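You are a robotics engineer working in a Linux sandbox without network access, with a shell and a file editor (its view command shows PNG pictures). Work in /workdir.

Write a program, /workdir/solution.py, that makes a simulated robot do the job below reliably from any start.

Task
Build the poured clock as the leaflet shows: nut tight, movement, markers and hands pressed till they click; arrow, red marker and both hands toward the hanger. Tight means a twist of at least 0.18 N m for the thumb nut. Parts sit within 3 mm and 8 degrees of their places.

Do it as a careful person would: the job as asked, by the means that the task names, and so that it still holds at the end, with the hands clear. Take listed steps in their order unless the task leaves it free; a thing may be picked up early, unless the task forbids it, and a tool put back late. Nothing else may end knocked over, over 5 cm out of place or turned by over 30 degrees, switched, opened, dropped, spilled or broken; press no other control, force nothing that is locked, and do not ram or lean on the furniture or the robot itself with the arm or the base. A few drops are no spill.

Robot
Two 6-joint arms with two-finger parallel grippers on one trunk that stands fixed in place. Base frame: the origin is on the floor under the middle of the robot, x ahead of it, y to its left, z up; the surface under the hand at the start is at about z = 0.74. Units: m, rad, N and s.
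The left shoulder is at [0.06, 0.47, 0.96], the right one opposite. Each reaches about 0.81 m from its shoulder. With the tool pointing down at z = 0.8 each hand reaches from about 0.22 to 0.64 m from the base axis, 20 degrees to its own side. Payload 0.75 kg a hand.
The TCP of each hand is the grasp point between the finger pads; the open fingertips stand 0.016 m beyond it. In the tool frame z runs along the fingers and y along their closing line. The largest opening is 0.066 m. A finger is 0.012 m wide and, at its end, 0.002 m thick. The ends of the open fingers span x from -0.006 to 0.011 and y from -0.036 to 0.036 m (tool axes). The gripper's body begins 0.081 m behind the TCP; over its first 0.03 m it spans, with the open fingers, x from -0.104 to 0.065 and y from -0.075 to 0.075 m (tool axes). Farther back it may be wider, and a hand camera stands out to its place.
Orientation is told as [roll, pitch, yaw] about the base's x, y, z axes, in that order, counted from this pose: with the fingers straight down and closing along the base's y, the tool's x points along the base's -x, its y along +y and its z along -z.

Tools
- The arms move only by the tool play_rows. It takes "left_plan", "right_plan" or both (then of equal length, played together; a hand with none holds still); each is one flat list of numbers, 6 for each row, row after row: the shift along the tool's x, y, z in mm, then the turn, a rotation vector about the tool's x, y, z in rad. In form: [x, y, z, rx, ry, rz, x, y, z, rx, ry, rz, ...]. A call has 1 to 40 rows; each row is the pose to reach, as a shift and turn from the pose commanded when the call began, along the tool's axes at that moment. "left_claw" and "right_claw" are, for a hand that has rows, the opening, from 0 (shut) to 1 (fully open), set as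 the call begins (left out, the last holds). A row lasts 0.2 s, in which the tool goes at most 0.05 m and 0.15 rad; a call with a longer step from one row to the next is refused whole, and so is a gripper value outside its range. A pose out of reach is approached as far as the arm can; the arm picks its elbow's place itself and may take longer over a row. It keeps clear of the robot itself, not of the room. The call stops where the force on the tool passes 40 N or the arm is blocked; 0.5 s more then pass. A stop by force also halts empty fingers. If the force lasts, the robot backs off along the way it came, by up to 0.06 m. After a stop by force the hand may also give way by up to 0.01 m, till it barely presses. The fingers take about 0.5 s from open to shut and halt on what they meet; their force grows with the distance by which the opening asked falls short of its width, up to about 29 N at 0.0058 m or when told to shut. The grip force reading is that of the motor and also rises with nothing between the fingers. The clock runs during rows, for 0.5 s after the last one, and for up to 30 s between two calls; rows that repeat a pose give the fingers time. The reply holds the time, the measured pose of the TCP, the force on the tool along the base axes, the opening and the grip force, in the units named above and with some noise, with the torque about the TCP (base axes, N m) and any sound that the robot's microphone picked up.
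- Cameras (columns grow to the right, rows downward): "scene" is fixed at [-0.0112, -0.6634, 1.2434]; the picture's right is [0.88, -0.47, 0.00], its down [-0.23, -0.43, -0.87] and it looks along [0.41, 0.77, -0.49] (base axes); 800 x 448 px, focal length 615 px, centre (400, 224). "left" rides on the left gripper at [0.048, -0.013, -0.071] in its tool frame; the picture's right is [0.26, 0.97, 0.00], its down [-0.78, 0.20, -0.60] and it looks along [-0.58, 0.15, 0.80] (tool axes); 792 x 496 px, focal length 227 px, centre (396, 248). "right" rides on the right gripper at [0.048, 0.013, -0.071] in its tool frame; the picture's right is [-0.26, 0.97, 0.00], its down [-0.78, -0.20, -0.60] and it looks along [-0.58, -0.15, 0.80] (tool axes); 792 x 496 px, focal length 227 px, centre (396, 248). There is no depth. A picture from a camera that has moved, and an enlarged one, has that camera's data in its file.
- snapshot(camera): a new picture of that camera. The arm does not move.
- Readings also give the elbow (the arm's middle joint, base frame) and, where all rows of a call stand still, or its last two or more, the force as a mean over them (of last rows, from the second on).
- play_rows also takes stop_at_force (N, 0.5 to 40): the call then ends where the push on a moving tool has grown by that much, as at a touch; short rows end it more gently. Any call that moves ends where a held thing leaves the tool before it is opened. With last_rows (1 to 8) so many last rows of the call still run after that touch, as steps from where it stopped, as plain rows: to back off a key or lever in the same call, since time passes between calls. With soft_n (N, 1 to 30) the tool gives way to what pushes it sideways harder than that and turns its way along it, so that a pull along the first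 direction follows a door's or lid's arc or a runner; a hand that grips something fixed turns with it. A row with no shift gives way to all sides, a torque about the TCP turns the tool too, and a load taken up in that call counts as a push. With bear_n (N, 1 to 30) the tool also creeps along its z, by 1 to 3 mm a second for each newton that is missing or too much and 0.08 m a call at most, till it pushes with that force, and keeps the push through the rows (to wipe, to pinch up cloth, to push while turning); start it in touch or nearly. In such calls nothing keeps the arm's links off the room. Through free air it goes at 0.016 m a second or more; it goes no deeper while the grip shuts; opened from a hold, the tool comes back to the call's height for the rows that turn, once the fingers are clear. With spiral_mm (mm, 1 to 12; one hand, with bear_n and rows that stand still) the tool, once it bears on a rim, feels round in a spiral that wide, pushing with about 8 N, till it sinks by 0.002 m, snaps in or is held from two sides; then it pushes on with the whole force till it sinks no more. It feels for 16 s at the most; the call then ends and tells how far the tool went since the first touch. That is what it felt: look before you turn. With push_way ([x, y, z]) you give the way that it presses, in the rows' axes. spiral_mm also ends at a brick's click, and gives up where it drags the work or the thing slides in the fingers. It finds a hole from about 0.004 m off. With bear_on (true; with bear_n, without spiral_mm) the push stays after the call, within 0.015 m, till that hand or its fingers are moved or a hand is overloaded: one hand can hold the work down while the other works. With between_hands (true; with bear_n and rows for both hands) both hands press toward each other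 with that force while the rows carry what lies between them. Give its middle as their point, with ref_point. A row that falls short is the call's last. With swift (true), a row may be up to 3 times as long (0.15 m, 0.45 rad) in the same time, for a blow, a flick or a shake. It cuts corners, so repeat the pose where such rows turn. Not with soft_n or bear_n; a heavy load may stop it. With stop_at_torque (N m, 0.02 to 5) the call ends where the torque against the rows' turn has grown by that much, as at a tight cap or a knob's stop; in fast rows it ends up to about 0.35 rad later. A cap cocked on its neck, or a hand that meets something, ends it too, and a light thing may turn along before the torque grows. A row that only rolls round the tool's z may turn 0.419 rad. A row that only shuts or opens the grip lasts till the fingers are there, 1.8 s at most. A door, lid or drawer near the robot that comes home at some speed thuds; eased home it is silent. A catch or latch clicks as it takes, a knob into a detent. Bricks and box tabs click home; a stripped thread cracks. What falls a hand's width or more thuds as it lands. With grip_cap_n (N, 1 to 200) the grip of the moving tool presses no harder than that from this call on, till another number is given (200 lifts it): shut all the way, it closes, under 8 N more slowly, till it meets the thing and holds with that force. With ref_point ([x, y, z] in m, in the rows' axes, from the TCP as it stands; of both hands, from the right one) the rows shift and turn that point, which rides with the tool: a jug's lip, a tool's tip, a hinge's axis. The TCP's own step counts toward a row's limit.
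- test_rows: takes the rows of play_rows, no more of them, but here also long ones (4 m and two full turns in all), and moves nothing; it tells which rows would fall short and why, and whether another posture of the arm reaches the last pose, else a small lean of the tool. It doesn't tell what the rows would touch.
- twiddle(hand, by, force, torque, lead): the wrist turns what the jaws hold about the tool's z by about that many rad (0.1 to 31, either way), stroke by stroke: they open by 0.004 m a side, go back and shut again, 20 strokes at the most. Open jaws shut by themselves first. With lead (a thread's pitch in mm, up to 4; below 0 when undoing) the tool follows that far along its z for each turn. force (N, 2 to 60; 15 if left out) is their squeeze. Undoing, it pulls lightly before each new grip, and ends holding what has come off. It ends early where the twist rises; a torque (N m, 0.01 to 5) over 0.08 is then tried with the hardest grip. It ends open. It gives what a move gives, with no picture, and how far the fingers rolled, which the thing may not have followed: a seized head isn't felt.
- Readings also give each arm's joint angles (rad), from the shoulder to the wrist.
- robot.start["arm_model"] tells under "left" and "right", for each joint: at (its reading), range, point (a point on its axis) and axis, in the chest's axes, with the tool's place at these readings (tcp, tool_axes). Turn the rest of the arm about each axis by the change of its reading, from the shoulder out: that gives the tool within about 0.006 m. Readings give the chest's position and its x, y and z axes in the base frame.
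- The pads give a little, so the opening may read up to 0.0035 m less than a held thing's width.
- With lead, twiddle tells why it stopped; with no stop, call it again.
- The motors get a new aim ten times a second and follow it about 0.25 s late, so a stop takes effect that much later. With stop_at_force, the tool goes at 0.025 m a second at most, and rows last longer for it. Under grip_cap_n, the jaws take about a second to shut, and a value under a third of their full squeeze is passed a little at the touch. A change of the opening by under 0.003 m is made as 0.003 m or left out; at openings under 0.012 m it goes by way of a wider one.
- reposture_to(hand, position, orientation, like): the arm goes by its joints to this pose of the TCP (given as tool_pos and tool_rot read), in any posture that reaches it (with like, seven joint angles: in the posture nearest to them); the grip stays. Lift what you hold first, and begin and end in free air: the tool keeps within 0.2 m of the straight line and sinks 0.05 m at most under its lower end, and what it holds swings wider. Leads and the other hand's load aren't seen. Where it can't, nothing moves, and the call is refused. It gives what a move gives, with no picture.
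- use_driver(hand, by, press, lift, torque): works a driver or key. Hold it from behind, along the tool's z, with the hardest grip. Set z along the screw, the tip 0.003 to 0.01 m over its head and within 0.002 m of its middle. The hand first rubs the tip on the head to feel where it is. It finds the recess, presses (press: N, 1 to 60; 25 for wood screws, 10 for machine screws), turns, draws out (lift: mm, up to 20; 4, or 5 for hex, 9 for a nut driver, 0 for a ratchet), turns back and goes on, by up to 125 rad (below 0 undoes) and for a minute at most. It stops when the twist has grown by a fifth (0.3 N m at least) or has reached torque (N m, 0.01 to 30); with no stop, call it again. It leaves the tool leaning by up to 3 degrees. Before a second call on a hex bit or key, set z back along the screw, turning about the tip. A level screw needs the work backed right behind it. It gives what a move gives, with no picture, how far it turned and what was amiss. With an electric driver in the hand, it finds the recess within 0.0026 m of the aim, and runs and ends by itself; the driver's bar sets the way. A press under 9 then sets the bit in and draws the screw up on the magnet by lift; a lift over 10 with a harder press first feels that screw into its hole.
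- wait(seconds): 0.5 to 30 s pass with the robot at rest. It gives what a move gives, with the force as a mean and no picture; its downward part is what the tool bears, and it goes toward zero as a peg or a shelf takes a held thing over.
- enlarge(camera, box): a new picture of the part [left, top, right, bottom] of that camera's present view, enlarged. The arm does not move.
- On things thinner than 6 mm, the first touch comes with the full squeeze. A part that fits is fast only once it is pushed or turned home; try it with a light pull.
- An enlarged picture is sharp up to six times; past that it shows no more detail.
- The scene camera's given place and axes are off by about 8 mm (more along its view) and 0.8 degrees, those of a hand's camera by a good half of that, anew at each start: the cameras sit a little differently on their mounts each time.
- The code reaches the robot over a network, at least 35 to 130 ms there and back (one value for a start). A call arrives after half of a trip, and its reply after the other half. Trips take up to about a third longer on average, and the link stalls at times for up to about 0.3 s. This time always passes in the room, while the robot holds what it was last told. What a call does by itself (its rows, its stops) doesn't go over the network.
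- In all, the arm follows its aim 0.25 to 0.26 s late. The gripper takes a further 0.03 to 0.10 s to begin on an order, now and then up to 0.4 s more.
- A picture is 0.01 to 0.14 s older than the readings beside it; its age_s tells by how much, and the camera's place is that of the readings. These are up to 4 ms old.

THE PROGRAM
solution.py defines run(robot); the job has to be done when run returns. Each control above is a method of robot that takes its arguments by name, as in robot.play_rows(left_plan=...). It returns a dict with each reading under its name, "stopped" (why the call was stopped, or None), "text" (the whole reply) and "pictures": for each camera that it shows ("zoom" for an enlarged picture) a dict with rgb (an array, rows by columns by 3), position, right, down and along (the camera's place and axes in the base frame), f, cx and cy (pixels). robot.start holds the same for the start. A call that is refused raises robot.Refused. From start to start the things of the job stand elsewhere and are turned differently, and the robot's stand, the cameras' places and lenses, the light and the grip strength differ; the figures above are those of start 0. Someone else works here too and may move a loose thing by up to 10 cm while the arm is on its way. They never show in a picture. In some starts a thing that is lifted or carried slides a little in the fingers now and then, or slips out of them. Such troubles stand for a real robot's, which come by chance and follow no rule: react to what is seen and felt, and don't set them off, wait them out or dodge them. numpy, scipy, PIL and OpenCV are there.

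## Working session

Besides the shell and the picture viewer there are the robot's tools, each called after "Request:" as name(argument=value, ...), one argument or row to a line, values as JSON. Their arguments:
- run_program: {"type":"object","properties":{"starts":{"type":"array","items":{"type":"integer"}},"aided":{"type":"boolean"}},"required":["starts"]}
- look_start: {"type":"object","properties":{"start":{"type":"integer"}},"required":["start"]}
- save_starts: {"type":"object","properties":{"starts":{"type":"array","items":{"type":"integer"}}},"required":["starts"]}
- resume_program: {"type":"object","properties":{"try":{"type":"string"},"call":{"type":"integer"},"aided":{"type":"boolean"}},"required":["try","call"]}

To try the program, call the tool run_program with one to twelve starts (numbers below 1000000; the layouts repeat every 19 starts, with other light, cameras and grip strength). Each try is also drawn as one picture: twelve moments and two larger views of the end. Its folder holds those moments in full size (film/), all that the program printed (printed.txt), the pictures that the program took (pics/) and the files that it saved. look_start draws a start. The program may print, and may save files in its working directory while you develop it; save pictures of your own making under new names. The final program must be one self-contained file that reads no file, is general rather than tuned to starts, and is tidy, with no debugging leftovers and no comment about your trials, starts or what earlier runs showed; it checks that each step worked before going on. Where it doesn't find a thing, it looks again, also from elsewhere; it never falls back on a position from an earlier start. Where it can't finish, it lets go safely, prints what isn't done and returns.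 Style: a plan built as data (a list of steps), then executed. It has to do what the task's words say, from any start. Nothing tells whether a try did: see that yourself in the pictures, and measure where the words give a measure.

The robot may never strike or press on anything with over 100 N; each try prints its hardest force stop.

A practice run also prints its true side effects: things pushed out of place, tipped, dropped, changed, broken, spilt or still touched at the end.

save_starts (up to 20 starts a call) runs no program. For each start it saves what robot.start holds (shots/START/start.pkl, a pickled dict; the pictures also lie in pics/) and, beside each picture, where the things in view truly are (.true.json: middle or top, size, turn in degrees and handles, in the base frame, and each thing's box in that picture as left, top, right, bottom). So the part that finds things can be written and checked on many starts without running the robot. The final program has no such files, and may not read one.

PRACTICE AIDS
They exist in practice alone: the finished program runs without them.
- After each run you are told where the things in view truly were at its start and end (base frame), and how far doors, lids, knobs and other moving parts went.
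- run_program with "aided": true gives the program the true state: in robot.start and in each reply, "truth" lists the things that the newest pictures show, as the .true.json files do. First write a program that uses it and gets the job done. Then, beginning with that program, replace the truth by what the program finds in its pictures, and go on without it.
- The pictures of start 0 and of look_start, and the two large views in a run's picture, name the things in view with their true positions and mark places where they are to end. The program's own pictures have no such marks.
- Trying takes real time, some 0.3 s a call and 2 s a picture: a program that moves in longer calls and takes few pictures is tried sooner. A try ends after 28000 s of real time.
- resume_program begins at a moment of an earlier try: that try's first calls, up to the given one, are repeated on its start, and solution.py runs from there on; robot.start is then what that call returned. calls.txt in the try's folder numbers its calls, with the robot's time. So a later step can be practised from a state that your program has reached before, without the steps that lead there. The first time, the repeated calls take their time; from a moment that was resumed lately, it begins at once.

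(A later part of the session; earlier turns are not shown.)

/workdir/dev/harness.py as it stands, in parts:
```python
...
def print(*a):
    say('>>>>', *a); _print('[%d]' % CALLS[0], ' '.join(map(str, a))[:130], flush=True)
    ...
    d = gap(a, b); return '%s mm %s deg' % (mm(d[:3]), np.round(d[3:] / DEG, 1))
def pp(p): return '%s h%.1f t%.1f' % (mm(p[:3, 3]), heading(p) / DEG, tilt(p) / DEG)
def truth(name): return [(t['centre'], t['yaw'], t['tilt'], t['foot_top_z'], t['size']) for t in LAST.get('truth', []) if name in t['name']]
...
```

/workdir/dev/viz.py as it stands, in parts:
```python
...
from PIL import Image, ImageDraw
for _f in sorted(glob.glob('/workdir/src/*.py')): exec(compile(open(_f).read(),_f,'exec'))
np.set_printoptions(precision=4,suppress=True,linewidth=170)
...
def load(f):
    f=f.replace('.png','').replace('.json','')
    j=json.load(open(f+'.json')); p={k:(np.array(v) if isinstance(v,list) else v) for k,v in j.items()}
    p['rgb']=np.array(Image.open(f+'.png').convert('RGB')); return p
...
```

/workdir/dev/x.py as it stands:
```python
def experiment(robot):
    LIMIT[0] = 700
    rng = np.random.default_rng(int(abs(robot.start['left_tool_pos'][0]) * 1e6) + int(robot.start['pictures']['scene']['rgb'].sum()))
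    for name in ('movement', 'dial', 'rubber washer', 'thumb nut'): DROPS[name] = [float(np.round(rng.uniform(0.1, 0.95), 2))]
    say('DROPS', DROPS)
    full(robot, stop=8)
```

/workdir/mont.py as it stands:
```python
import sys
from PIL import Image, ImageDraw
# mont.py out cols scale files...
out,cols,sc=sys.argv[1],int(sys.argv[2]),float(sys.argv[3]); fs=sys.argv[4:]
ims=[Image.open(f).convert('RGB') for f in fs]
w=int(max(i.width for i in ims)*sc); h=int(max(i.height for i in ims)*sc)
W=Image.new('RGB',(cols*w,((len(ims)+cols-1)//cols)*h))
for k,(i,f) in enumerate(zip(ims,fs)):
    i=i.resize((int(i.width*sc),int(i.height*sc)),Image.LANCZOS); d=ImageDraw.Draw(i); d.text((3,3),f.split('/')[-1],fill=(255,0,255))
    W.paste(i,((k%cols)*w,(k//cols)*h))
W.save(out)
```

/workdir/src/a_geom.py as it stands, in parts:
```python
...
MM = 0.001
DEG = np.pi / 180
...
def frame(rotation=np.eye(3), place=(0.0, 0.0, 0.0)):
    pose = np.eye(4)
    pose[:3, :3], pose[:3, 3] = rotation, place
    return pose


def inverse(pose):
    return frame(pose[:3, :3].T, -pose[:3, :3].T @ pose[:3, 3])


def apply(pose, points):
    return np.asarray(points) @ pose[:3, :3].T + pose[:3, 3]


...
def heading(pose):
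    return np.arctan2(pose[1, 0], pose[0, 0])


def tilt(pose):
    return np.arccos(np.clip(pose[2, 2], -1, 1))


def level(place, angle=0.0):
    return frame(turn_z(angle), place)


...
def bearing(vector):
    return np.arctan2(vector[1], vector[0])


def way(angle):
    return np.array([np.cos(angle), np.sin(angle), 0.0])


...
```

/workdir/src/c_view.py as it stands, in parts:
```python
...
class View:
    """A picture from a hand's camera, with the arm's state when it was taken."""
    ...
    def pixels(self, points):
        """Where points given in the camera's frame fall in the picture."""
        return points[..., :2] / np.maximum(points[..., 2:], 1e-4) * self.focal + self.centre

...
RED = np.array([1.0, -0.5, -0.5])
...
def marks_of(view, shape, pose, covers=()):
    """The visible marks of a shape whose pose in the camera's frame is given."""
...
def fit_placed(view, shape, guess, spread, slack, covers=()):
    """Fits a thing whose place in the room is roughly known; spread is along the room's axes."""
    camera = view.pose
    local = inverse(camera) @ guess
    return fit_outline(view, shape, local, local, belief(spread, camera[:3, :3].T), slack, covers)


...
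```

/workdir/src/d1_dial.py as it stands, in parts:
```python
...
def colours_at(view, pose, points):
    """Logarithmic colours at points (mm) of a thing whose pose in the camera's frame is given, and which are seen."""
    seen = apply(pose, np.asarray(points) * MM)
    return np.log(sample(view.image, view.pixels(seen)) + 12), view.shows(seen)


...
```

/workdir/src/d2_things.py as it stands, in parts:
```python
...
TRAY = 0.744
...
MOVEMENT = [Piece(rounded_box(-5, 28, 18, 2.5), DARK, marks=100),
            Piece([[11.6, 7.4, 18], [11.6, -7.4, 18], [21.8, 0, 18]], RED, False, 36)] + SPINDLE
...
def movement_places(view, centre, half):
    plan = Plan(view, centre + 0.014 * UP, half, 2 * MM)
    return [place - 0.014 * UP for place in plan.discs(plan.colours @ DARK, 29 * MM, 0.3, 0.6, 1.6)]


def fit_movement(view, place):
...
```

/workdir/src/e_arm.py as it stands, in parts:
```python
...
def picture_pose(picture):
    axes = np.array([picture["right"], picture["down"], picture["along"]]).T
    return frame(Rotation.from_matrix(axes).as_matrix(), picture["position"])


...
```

```bash
cd /workdir && for s in 1 3 6 9 10 11 14; do echo "=== $s"; awk '/STEP 4/,/STEP 5/' runs/034_start$s/log.txt | grep "to seat\|>>>>\|checked\|!!" | awk '/injected/{n=0} {a[n++]=$0} END{for(i=0;i<n;i++)print a[i]}' | tail -11 | grep -v "injected" | cut -c1-130 | sed -E 's/ +/ /g' | tail -8; done
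```

```text
=== 1
[129 163s] dial to seat [156.3 321.8 57. ] mm [ -0.1 -0.2 -28. ] deg
[131 167s] dial to seat [-3.4 -0.5 42.3] mm [-0.3 0.9 -1. ] deg
[134 169s] dial to seat [-0.1 0.6 27. ] mm [0.1 1.1 0.2] deg
[136 172s] dial to seat [-2.8 3.5 12.2] mm [-6. -4.5 0.3] deg
[138 174s] dial to seat [-4.1 6.8 43.8] mm [ 0.4 -0. 0.4] deg
[140 177s] !! play_rows pop stopped in row 2 (left hand): the held thing left the tool; the commanded pose is now the measured 
[140 177s] >>>> lay the dial on the case: stopped in row 2 (left hand): the held thing left the tool; the commanded pose is now th
[145 183s] checked dial True [-0.3 -0.1 1.4] mm [-0.2 0.1 0.4] deg [([0.325, -0.013, 0.771], -62.0, 0, [0.762, 0.779], [0.2,
=== 3
[123 154s] checked dial False [39.2 94.9 -6.4] mm [-11.3 3.5 -12.2] deg [([0.37, 0.146, 0.764], -79.0, 12, [0.727, 0.8], [0.2
[133 165s] dial to seat [32.5 94. 65.1] mm [ -5.9 -6.7 -15.8] deg
[151 189s] dial to seat [135.6 363.6 63.7] mm [ -3.8 -1.1 -26. ] deg
[153 192s] dial to seat [-3.5 -0.7 42.2] mm [-0.1 0.5 -0.4] deg
[157 195s] dial to seat [-0.6 2. 25.7] mm [0.7 0.6 0.2] deg
[159 199s] dial to seat [-6.9 12.6 8.8] mm [-5.8 -3.2 -1.2] deg
[161 201s] dial to seat [-7.4 13.9 4.8] mm [-3.4 -1.6 0.4] deg
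[165 207s] checked dial True [-0.5 -0.2 -0.3] mm [-0.1 -0.2 0.1] deg [([0.323, 0.066, 0.77], -69.0, 0, [0.761, 0.778], [0.2, 0
=== 6
[170 203s] dial to seat [-4.1 -0.8 39.8] mm [ 0.1 0.9 -0.6] deg
[174 206s] dial to seat [-0.6 1.5 26.2] mm [0.5 0.3 0. ] deg
[176 209s] dial to seat [-1.7 4.3 12.3] mm [-6.4 -2.8 -0.2] deg
[178 211s] dial to seat [-2.6 7.5 42.9] mm [0.3 0. 0.2] deg
[181 213s] dial to seat [-8.6 15.6 30.3] mm [-10.3 -5.6 0.1] deg
[182 215s] !! play_rows None stopped in row 1 (left hand): the held thing left the tool; the commanded pose is now the measured
[182 215s] >>>> lay the dial on the case: stopped in row 1 (left hand): the held thing left the tool; the commanded pose is now th
[187 221s] checked dial True [-0.1 -0.1 0.4] mm [0.3 0. 0.5] deg [([0.334, 0.006, 0.77], -62.0, 0, [0.761, 0.778], [0.2, 0.2,
=== 9
[137 163s] checked dial False [112.1 253.4 2.5] mm [ 17. -4.7 -10.2] deg [([0.436, 0.321, 0.773], -75.0, 18, [0.723, 0.823]
[147 172s] dial to seat [111.4 254.2 51.2] mm [ 0.7 0.1 -11.9] deg
[166 196s] dial to seat [140.6 355.5 56.9] mm [ -0.2 0.1 -17. ] deg
[168 200s] dial to seat [-2.8 1.1 39.3] mm [ 0.5 0.5 -0.1] deg
[172 203s] dial to seat [-0.8 0.3 27.2] mm [ 0.8 0.1 -0.3] deg
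[174 206s] dial to seat [-1.2 3. 9.3] mm [-3.3 -2. 0.6] deg
[176 208s] dial to seat [-1.1 2.2 0.5] mm [-0.3 -0.1 -0.2] deg
[180 215s] checked dial True [-0.4 -0.1 -0. ] mm [-0.1 0.1 0.6] deg [([0.324, 0.069, 0.77], -66.0, 0, [0.761, 0.778], [0.2, 0
=== 10
[141 185s] dial to seat [-1.5 2.9 14.5] mm [-6.9 -3.5 -0.2] deg
[143 187s] dial to seat [-4. 4.7 44.6] mm [-0.1 0.1 -0.3] deg
[147 190s] dial to seat [-3.1 5.3 29. ] mm [0.3 0.4 0.1] deg
[149 192s] dial to seat [-2.1 3.2 45.8] mm [-0.5 -0.2 0.2] deg
[153 195s] dial to seat [-3.5 3. 25.9] mm [ 0.1 -0.1 0. ] deg
[155 198s] dial to seat [-3.8 6.2 7.5] mm [-2.8 -3.2 0.5] deg
[157 201s] dial to seat [-3.9 6.7 3.3] mm [-1.4 -2. 0.7] deg
[161 207s] checked dial True [-0.5 -0.2 0.5] mm [ 0.1 -0.2 0.2] deg [([0.323, -0.021, 0.77], -63.0, 0, [0.761, 0.778], [0.2, 
=== 11
[152 187s] checked dial False [ 79.9 264.4 -17.1] mm [ 5.1 1.3 -10.6] deg [([0.416, 0.302, 0.753], -75.0, 5, [0.734, 0.771],
[161 196s] dial to seat [ 78.6 262.7 56.7] mm [ -3. -1. -10.8] deg
[179 220s] dial to seat [122.5 404.9 61. ] mm [ -1.8 -0.5 -17.1] deg
[181 224s] dial to seat [-2. 0.5 42.8] mm [-0.2 0.7 -0.5] deg
[186 228s] dial to seat [ 0.1 0.9 26.2] mm [0.1 1.1 0.4] deg
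[187 232s] !! play_rows None stopped in row 11 (left hand): the held thing left the tool; the commanded pose is now the measure
[187 232s] >>>> lay the dial on the case: stopped in row 11 (left hand): the held thing left the tool; the commanded pose is now t
[192 239s] checked dial True [-0. -0. -0.3] mm [-0.1 -0.1 0.3] deg [([0.332, 0.047, 0.77], -65.0, 0, [0.761, 0.778], [0.2, 0
=== 14
[144 184s] checked dial False [138.3 217.2 9.3] mm [ 20.3 -2.2 -29.1] deg [([0.473, 0.317, 0.778], -91.0, 20, [0.726, 0.829]
[153 193s] dial to seat [139.4 220.6 55.9] mm [ -1.2 -0.2 -30.7] deg
[170 214s] dial to seat [176.9 295.9 62.4] mm [ -2. -0.3 -37.9] deg
[172 217s] dial to seat [-2.3 0.6 43.2] mm [ 0. 0.5 -0.7] deg
[175 219s] dial to seat [-1.2 1.6 25.9] mm [0.2 0.8 0.5] deg
[177 223s] dial to seat [-2.3 4.9 11.1] mm [-6.4 -2.1 0. ] deg
[179 225s] dial to seat [-7.1 13.9 5.4] mm [-3.4 -1.8 0.5] deg
[183 231s] checked dial True [-0.7 -0.3 0.1] mm [ 0.1 0.1 -0. ] deg [([0.328, 0.11, 0.77], -63.0, 0, [0.761, 0.778], [0.2, 0.
```

```bash
cd /workdir && for s in 1 6 10 11 14; do echo "=== $s"; awk '/STEP 6/,/STEP 7/' runs/034_start$s/log.txt | awk '/INJECTED/{f=1} f' | grep "hold\|located\|take\|>>>>\|spot\|lower\|lined" | cut -c1-190 | sed -E 's/ +/ /g; s/slip on the washer: //; s/rubber washer/W/g' | head -15; done
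```

```text
=== 1
[165 220s] >>>> injected drop
[172 230s] spot W None q0.15 | true W [0.422, -0.121] h165 t0 z[0.74, 0.744]
[175 236s] hold right pitch 0 first 10 last 60 cost 0.1
[178 246s] located [ 430.8 -117.6 739.1] h10.0 t0.0 moved [ 3.3 -1.9 -8.3] | true W [0.422, -0.121] h165 t0 z[0.74, 0.744]
[180 248s] take [-0.1 2.4 10.3] mm [-0.4 -0.2 0.1] deg F[-10.7, -7.1, 22.3] w39.9
[180 248s] >>>> the fingers meet something on their way down
[187 258s] spot W None q0.14 | true W [0.422, -0.121] h165 t0 z[0.74, 0.744]
[190 264s] hold right pitch 0 first 110 last 60 cost 0.2
[193 274s] located [ 430.4 -118.1 739.1] h110.0 t0.0 moved [ 1.3 -0.2 -7.3] | true W [0.422, -0.121] h165 t0 z[0.74, 0.744]
[196 278s] take [-0.6 1.4 1.3] mm [ 0.2 -0. 0.2] deg F[0.4, 1.4, -0.8] w25.8
[205 288s] spot W [ 0. 0.3 -0.3] mm [-0.2 0.3 -1.6] deg q1.00 | true W [0.325, -0.013] h116 t0 z[0.773, 0.777]
=== 6
[206 257s] >>>> injected drop
[213 267s] spot W None q0.15 | true W [0.439, -0.149] h-179 t0 z[0.74, 0.744]
[216 273s] hold right pitch 0 first 10 last 60 cost 0.1
[219 282s] located [ 435.6 -156.8 741.3] h10.0 t0.0 moved [ 3. -2.3 -5.5] | true W [0.439, -0.149] h-179 t0 z[0.74, 0.744]
[221 284s] take [ 1.1 2.8 10.7] mm [ 0.1 -0.7 0.1] deg F[-11.5, -9.2, 20.8] w39.4
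[221 284s] >>>> the fingers meet something on their way down
[228 294s] spot W None q0.14 | true W [0.439, -0.149] h-179 t0 z[0.74, 0.744]
[231 300s] hold right pitch 0 first 110 last 60 cost 0.3
[234 309s] located [ 435.2 -156.8 741.1] h110.0 t0.0 moved [ 0.9 -1.6 -1.7] | true W [0.439, -0.149] h-179 t0 z[0.74, 0.744]
[238 313s] take [-0.4 1.1 0.2] mm [-0.1 -0.2 0.3] deg F[5.8, 6.8, 0.3] w24.5
[249 325s] spot W [-0.8 -0.1 -0.4] mm [ 0. 0.1 -0.4] deg q1.00 | true W [0.333, 0.005] h129 t0 z[0.772, 0.776]
=== 10
[181 246s] >>>> injected drop
[188 256s] spot W None q0.15 | true W [0.47, -0.163] h179 t0 z[0.744, 0.748]
[191 263s] hold right pitch 0 first 10 last 60 cost 0.1
[194 272s] located [ 476.5 -155. 742.6] h10.0 t0.0 moved [-1.1 1.3 0.5] | true W [0.47, -0.163] h179 t0 z[0.744, 0.748]
[196 274s] take [0.4 0.7 6.4] mm [ 0.1 -0. 0.1] deg F[-4.6, -4.0, 16.8] w38.7
[196 274s] >>>> the fingers meet something on their way down
[203 285s] spot W None q0.15 | true W [0.471, -0.161] h179 t0 z[0.744, 0.748]
[206 291s] hold right pitch 0 first 110 last 60 cost 0.3
[209 299s] located [ 477.4 -152.5 742.7] h110.0 t0.0 moved [-1.1 2.3 1.3] | true W [0.471, -0.161] h179 t0 z[0.744, 0.748]
[214 305s] take [-0.3 -1.1 0.3] mm [0.1 0.2 0.1] deg F[-2.4, -1.2, 1.0] w40.2
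[214 305s] >>>> the fingers missed what they were to take
[221 317s] spot W None q0.15 | true W [0.47, -0.161] h178 t0 z[0.744, 0.748]
[224 323s] hold right pitch 0 first -30 last 60 cost 0.7
[226 328s] located [ 476.8 -153.5 742.7] h-30.0 t0.0 moved [-0.9 1.6 0.6] | true W [0.47, -0.161] h178 t0 z[0.744, 0.748]
[228 331s] take [ 1.4 -0.6 6.6] mm [0.1 0. 0. ] deg F[-9.4, -9.5, 16.1] w37.8
=== 11
[212 276s] >>>> injected drop
[219 286s] spot W None q0.11 | true W [0.43, -0.098] h174 t0 z[0.744, 0.748]
[222 293s] hold right pitch 12 first 10 last 60 cost 0.5
[224 300s] located [428.5 -99.1 744.2] h10.0 t0.0 moved [ 0.4 -0.5 0.1] | true W [0.43, -0.098] h174 t0 z[0.744, 0.748]
[226 302s] take [2.1 1.8 6.6] mm [ 0.2 -0.3 0. ] deg F[-6.7, -8.6, 14.2] w38.5
[226 302s] >>>> the fingers meet something on their way down
[233 313s] spot W None q0.11 | true W [0.43, -0.098] h174 t0 z[0.744, 0.748]
[236 320s] hold right pitch 12 first 100 last 60 cost 0.9
[238 328s] located [428.6 -98.7 744.3] h100.0 t0.0 moved [ 0.3 -0.2 0.7] | true W [0.43, -0.098] h174 t0 z[0.744, 0.748]
[242 334s] take [0.5 0.3 0.8] mm [-0.1 -0.2 -0.2] deg F[-1.2, -0.4, -0.4] w40.3
[242 334s] >>>> the fingers missed what they were to take
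[249 344s] spot W None q0.14 | true W [0.43, -0.095] h168 t0 z[0.744, 0.748]
[252 351s] hold right pitch 12 first -30 last 60 cost 1.2
[255 359s] located [428.6 -96. 744.1] h-30.0 t0.0 moved [ 0.3 -0.4 1.1] | true W [0.43, -0.095] h168 t0 z[0.744, 0.748]
[257 361s] take [2.3 3.8 4.7] mm [ 0. -0.5 0.3] deg F[-6.4, -4.8, 11.2] w38.9
=== 14
[203 266s] >>>> injected drop
[210 276s] spot W None q0.12 | true W [0.472, -0.038] h-179 t0 z[0.744, 0.748]
[213 282s] hold right pitch 24 first 90 last 70 cost 1.8
[215 293s] located [472.8 -44.4 744.6] h90.0 t0.0 moved [ 0.4 -0.8 1. ] | true W [0.472, -0.038] h-179 t0 z[0.744, 0.748]
[218 297s] take [1.1 1.4 1.3] mm [ 0.1 -0.1 0.3] deg F[3.3, 2.5, 0.5] w25.7
[229 313s] spot W None q0.15 | true W [0.32, 0.09] h-43 t180 z[0.772, 0.776]
[229 313s] >>>> the W is not on the spindle
[235 319s] spot W None q0.14 | true W [0.32, 0.09] h-43 t180 z[0.772, 0.776]
[252 353s] hold left pitch 0 first -50 last -50 cost 0.0
[256 367s] >>>> the fingers meet something on their way down
[263 373s] spot W None q0.14 | true W [0.32, 0.089] h-43 t180 z[0.772, 0.776]
[266 379s] hold left pitch 0 first -100 last -50 cost 0.1
[269 392s] located [317.4 81.7 769.8] h-100.0 t0.0 moved [-0.1 0.6 -2.1] | true W [0.32, 0.089] h-43 t180 z[0.772, 0.776]
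[272 396s] take [ 0.7 -0.1 -0.2] mm [ 0.1 0.1 -0. ] deg F[0.4, -1.9, -0.2] w25.5
[283 407s] spot W [-0.3 -0.5 -0.2] mm [0.2 0.4 0.4] deg q0.96 | true W [0.33, 0.109] h18 t180 z[0.772, 0.776]
```

```bash
cd /workdir && awk '/^\[218 /,/^\[229 /' runs/034_start14/log.txt | cut -c1-150 | sed -E 's/ +/ /g'; ls runs/034_start14/ov_02[12]* ; cd runs/034_start14; python3 ../../mont.py ../../pics/m.png 2 0.8 $(ls ov_02[12]*.jpg | head -2)
```

```text
[218 297s] take [1.1 1.4 1.3] mm [ 0.1 -0.1 0.3] deg F[3.3, 2.5, 0.5] w25.7
[220 299s] refit [-3.2 -0.5 4.6] mm [-0.5 -3.2 1.2] deg q0.96 n53
[220 299s] dial [325.6 100.7 771.8] h27.6 t0.0 | [-0.8 -1.3 1.9] mm [-0.1 -0.1 2. ] deg n233
[229 313s] dial [328. 102.5 769.8] h25.3 t0.2 | [ 2.4 1.8 -2. ] mm [ 0.1 0.1 -2.3] deg n276
runs/034_start14/ov_0220.jpg
```

View /workdir/pics/m.png

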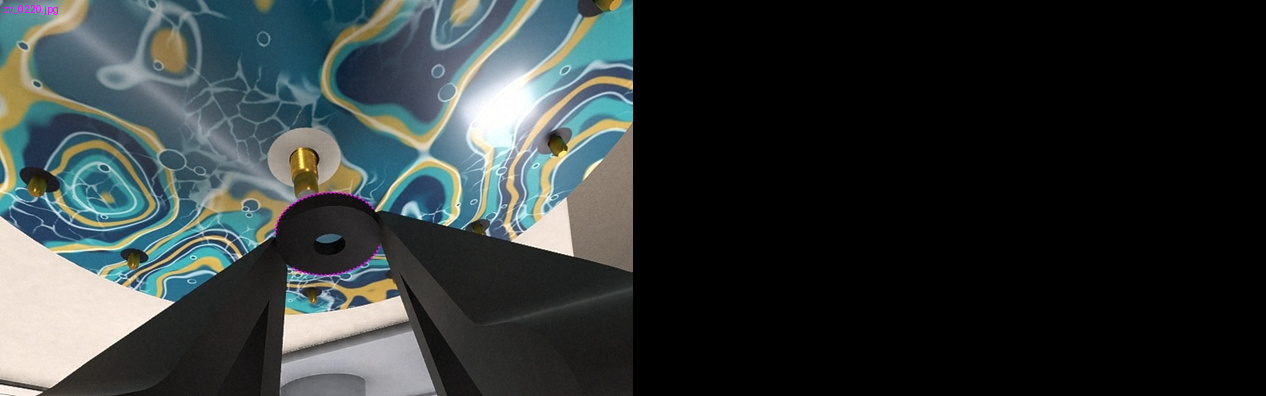

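```bash
cd /workdir && for d in runs/031_start{19,24,27,31,32} runs/033_start24 runs/034_start9; do echo "$d: $(awk '/==== STEP/{s=$5} /refit/{gsub(/[][]/," "); m=sqrt($4*$4+$5*$5+$6*$6); r=sqrt($8*$8+$9*$9+$10*$10); if(m>2.5||r>5) printf "%s:(%.1f %.1f %.1f|%.0f) ", s,$4,$5,$6,r}' $d/log.txt)"; done; grep -h "left the tool" runs/0*/printed.txt | wc -l
```

```text
runs/031_start19: 9:(-1.8 -0.3 -1.9|2) 
runs/031_start24: 14:(-0.2 -0.1 -2.5|3) 
runs/031_start27: 18:(-0.3 0.8 -0.6|12) 19:(2.1 -0.2 -2.8|15) 19:(0.9 0.1 -2.1|13) 
runs/031_start31: 18:(0.1 0.1 -2.6|1) 
runs/031_start32: 
runs/033_start24: 22:(-0.3 0.3 -3.2|4) 
runs/034_start9: 6:(-0.6 0.7 2.9|7) 
17
```

```bash
cd /workdir && cat dev/off.py dev/t5.py | head -50; cat runs/034_start15/pics/080_zoom.json | head -c 600
```

```text
import sys; sys.path.insert(0,'/workdir/dev')
from base import *
import json,cv2,glob
from PIL import Image
from scipy.optimize import least_squares
from scipy.ndimage import map_coordinates
def load(f):
    f=f.replace('.png','').replace('.json','')
    j=json.load(open(f+'.json')); p={k:(np.array(v) if isinstance(v,list) else v) for k,v in j.items()}
    p['rgb']=np.array(Image.open(f+'.png').convert('RGB')); return p
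def camT(p):
    T=np.eye(4); T[:3,:3]=Rot.from_matrix(np.array([p['right'],p['down'],p['along']]).T).as_matrix(); T[:3,3]=p['position']; return T
def mkT(R,t):
    T=np.eye(4);T[:3,:3]=R;T[:3,3]=t;return T
def inv(T): return mkT(T[:3,:3].T,-T[:3,:3].T@T[:3,3])
def app(T,P): return P@T[:3,:3].T+T[:3,3]
def pix(p,X): return X[...,:2]/X[...,2:]*p['f']+[p['cx']-.5,p['cy']-.5]
def twist(x): return mkT(rv(x[3:]),x[:3])
def rectify(p,T,half=0.11,res=0.00025,z=0):
    n=int(round(2*half/res)); g=(np.arange(n)-(n-1)/2)*res; X,Y=np.meshgrid(g,-g)
    uv=pix(p,app(T,np.stack([X,Y,X*0+z],-1))).astype(np.float32)
    return cv2.remap(p['rgb'],uv[...,0],uv[...,1],cv2.INTER_CUBIC)
exec(open('/workdir/dev/viz.py').read())
class C: pass
for f,case in (('runs/029_start8/pics/025_left',(0.452,0.197)),('runs/029_start8/pics/048_left',(0.496,0.269))):
    arm=Arm(FakeRobot(8),'left',None); arm.errors[:9]=np.array([0,0,-1,-46,17.6,-84.7,0,0,-.3])*1e-3
    v=fview(arm,f,0.066 if '025' in f else 0.04)
    c=C(); c.left=arm; c.case=level([*case,TABLE]); arm.look=lambda: v
    travel=lambda *a,**k: None
    print(tray_edge(c))
arm=Arm(FakeRobot(1),'left',None)
v=fview(arm,'runs/029_start1/pics/010_zoom'); s=fit_dial(v,np.array([.494,.299,STAND_FACE])); P=Pattern(s); ims=[np.clip(128+3*P.detail,0,255).astype(np.uint8)]; print(len(P.spots),len(P.keys))
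for f in ('008_left','006_left'):
    v=fview(arm,'runs/029_start1/pics/'+f); t=P.find(v,s.pose); print(t.count,t.quality); P.add(t); print(len(P.spots),len(P.keys)); ims.append(np.clip(128+3*P.detail,0,255).astype(np.uint8))
sheet([np.dstack([i]*3) for i in ims],3)
{"position": [0.2982, 0.4878, 0.8992], "right": [0.9177, 0.3957, -0.0357], "down": [0.3392, -0.7335, 0.589], "along": [0.2068, -0.5526, -0.8074], "f": 703.1, "cx": 382.1, "cy": 505.3, "age_s": 0.081}
```

```bash
cd /workdir && cp -r src src_v5 && cat > dev/o.py <<'EOF'
import glob, json, sys, time
from PIL import Image
exec(''.join(open(f).read() for f in sorted(glob.glob('/workdir/src/*.py'))))
np.set_printoptions(precision=4, suppress=True, linewidth=170)
class FA:
    def __init__(s, pose, side, opening, fix):
        d = 1 if side == 'left' else -1
        R = Rotation.from_matrix(np.array([[0.26 * d, .97, 0], [-.78, .2 * d, -.6], [-.58, .15 * d, .8]]).T).as_matrix()
        s.mount = frame(R, [0.048, -0.013 * d, -0.071]); s.opening = opening; s.joints = None; s.t = fix(pose) @ inverse(s.mount); s.side = side
    def tool_at(s, j): return s.t
def pv(f, side='left', opening=0.066, fix=lambda p: p):
    f = f.replace('.png', ''); j = json.load(open(f + '.json')); j['rgb'] = np.array(Image.open(f + '.png').convert('RGB'))
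    return View(j, FA(picture_pose(j), side, opening, fix))
def mm(v): return np.round(np.asarray(v) / MM, 1)
def pp(p): return '%s h%.1f t%.1f' % (mm(p[:3, 3]), heading(p) / DEG, tilt(p) / DEG)
def draw(view, items, name):
    im = view.rgb.copy()
    for shape, local in items:
        P, N, _ = marks_of(view, shape, local)
        for u in view.pixels(apply(local, P)): cv2.circle(im, (int(u[0] * 8), int(u[1] * 8)), 7, (255, 0, 255), -1, cv2.LINE_AA, 3)
    cv2.imwrite(name, im[..., ::-1])
EOF
cat > /tmp/t.py <<'EOF'
exec(open('/workdir/dev/o.py').read())
for n in ('080_zoom','081_left','053_zoom'):
    v=pv('runs/034_start15/pics/'+n)
    pl=movement_places(v,np.array([.32,.44,TRAY]),0.1); print(n,mm(pl))
    for p in pl[:2]:
        s=fit_movement(v,p); print(s and (pp(s.pose),s.quality,s.count))
EOF
python3 /tmp/t.py; ls runs/034_start9/pics | grep png | awk -F_ '$1>265 && $1<325' | tr '\n' ' '
```

```text
080_zoom [[308. 470. 744.]
 [386. 442. 744.]]
None
None
081_left [[312. 468. 744.]
 [394. 468. 744.]]
None
None
053_zoom [[308. 434. 744.]]
None
266_zoom.png 268_zoom.png 272_zoom.png 284_zoom.png 287_zoom.png 290_zoom.png 292_zoom.png 294_zoom.png 297_zoom.png 299_zoom.png 301_zoom.png 303_zoom.png 305_zoom.png 308_zoom.png 310_zoom.png 312_zoom.png 315_zoom.png 317_zoom.png 321_zoom.png 323_zoom.png 
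```

```bash
cd /workdir && cat > /tmp/t.py <<'EOF'
exec(open('/workdir/dev/o.py').read())
v=pv('runs/034_start15/pics/080_zoom'); place=np.array([.308,.470,TRAY])
spots = np.mgrid[-36:37:1.5, -36:37:1.5, 18:19].reshape(3, -1).T
colours, shown = colours_at(v, inverse(v.pose) @ level(place), spots)
red = shown & (colours @ RED > 0.6) & (colours[:, 1] - colours[:, 2] < 0.4); print(red.sum(), np.median(spots[red],0))
arrow = np.median(spots[red], 0) * [MM, MM, 0]
for angle in bearing(arrow) + np.array([0, -0.4, 0.4]):
  for sp in ([5, 5, 4, 1, 1, 20],[9,9,12,10,10,20]):
    guess = frame(np.eye(3), place + arrow) @ level(-15 * MM * way(angle), angle)
    s = fit_placed(v, MOVEMENT[:2], guess, sp, 8 * MM); s2=fit_placed(v, MOVEMENT, s.pose, np.array(sp) * [0.6, 0.6, 0.7, 1, 1, 0.25], 1.5 * MM)
    print(pp(s2.pose), s2.quality, s2.count)
draw(v,[(MOVEMENT,s2.local)],'pics/a.png')
EOF
python3 /tmp/t.py; cd runs/034_start9/pics; python3 ../../../mont.py ../../../pics/m.png 3 0.65 ../../../pics/a.png 290_zoom.png 292_zoom.png 294_zoom.png 297_zoom.png 299_zoom.png
```

```text
37 [ 21.  -22.5  18. ]
[319.2 458.4 745. ] h-45.8 t0.2 0.04371584699453552 8
[318.5 457.9 738.3] h-45.1 t4.4 0.06077348066298342 11
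[323.2 461.5 744.8] h-68.9 t0.0 0.06857142857142857 12
[320.6 463.8 751.5] h-64.4 t0.5 0.05454545454545454 9
[314.4 452.7 745.5] h-22.7 t0.7 0.08333333333333333 16
[314.3 452.7 747.6] h-20.2 t3.0 0.07329842931937172 14
```

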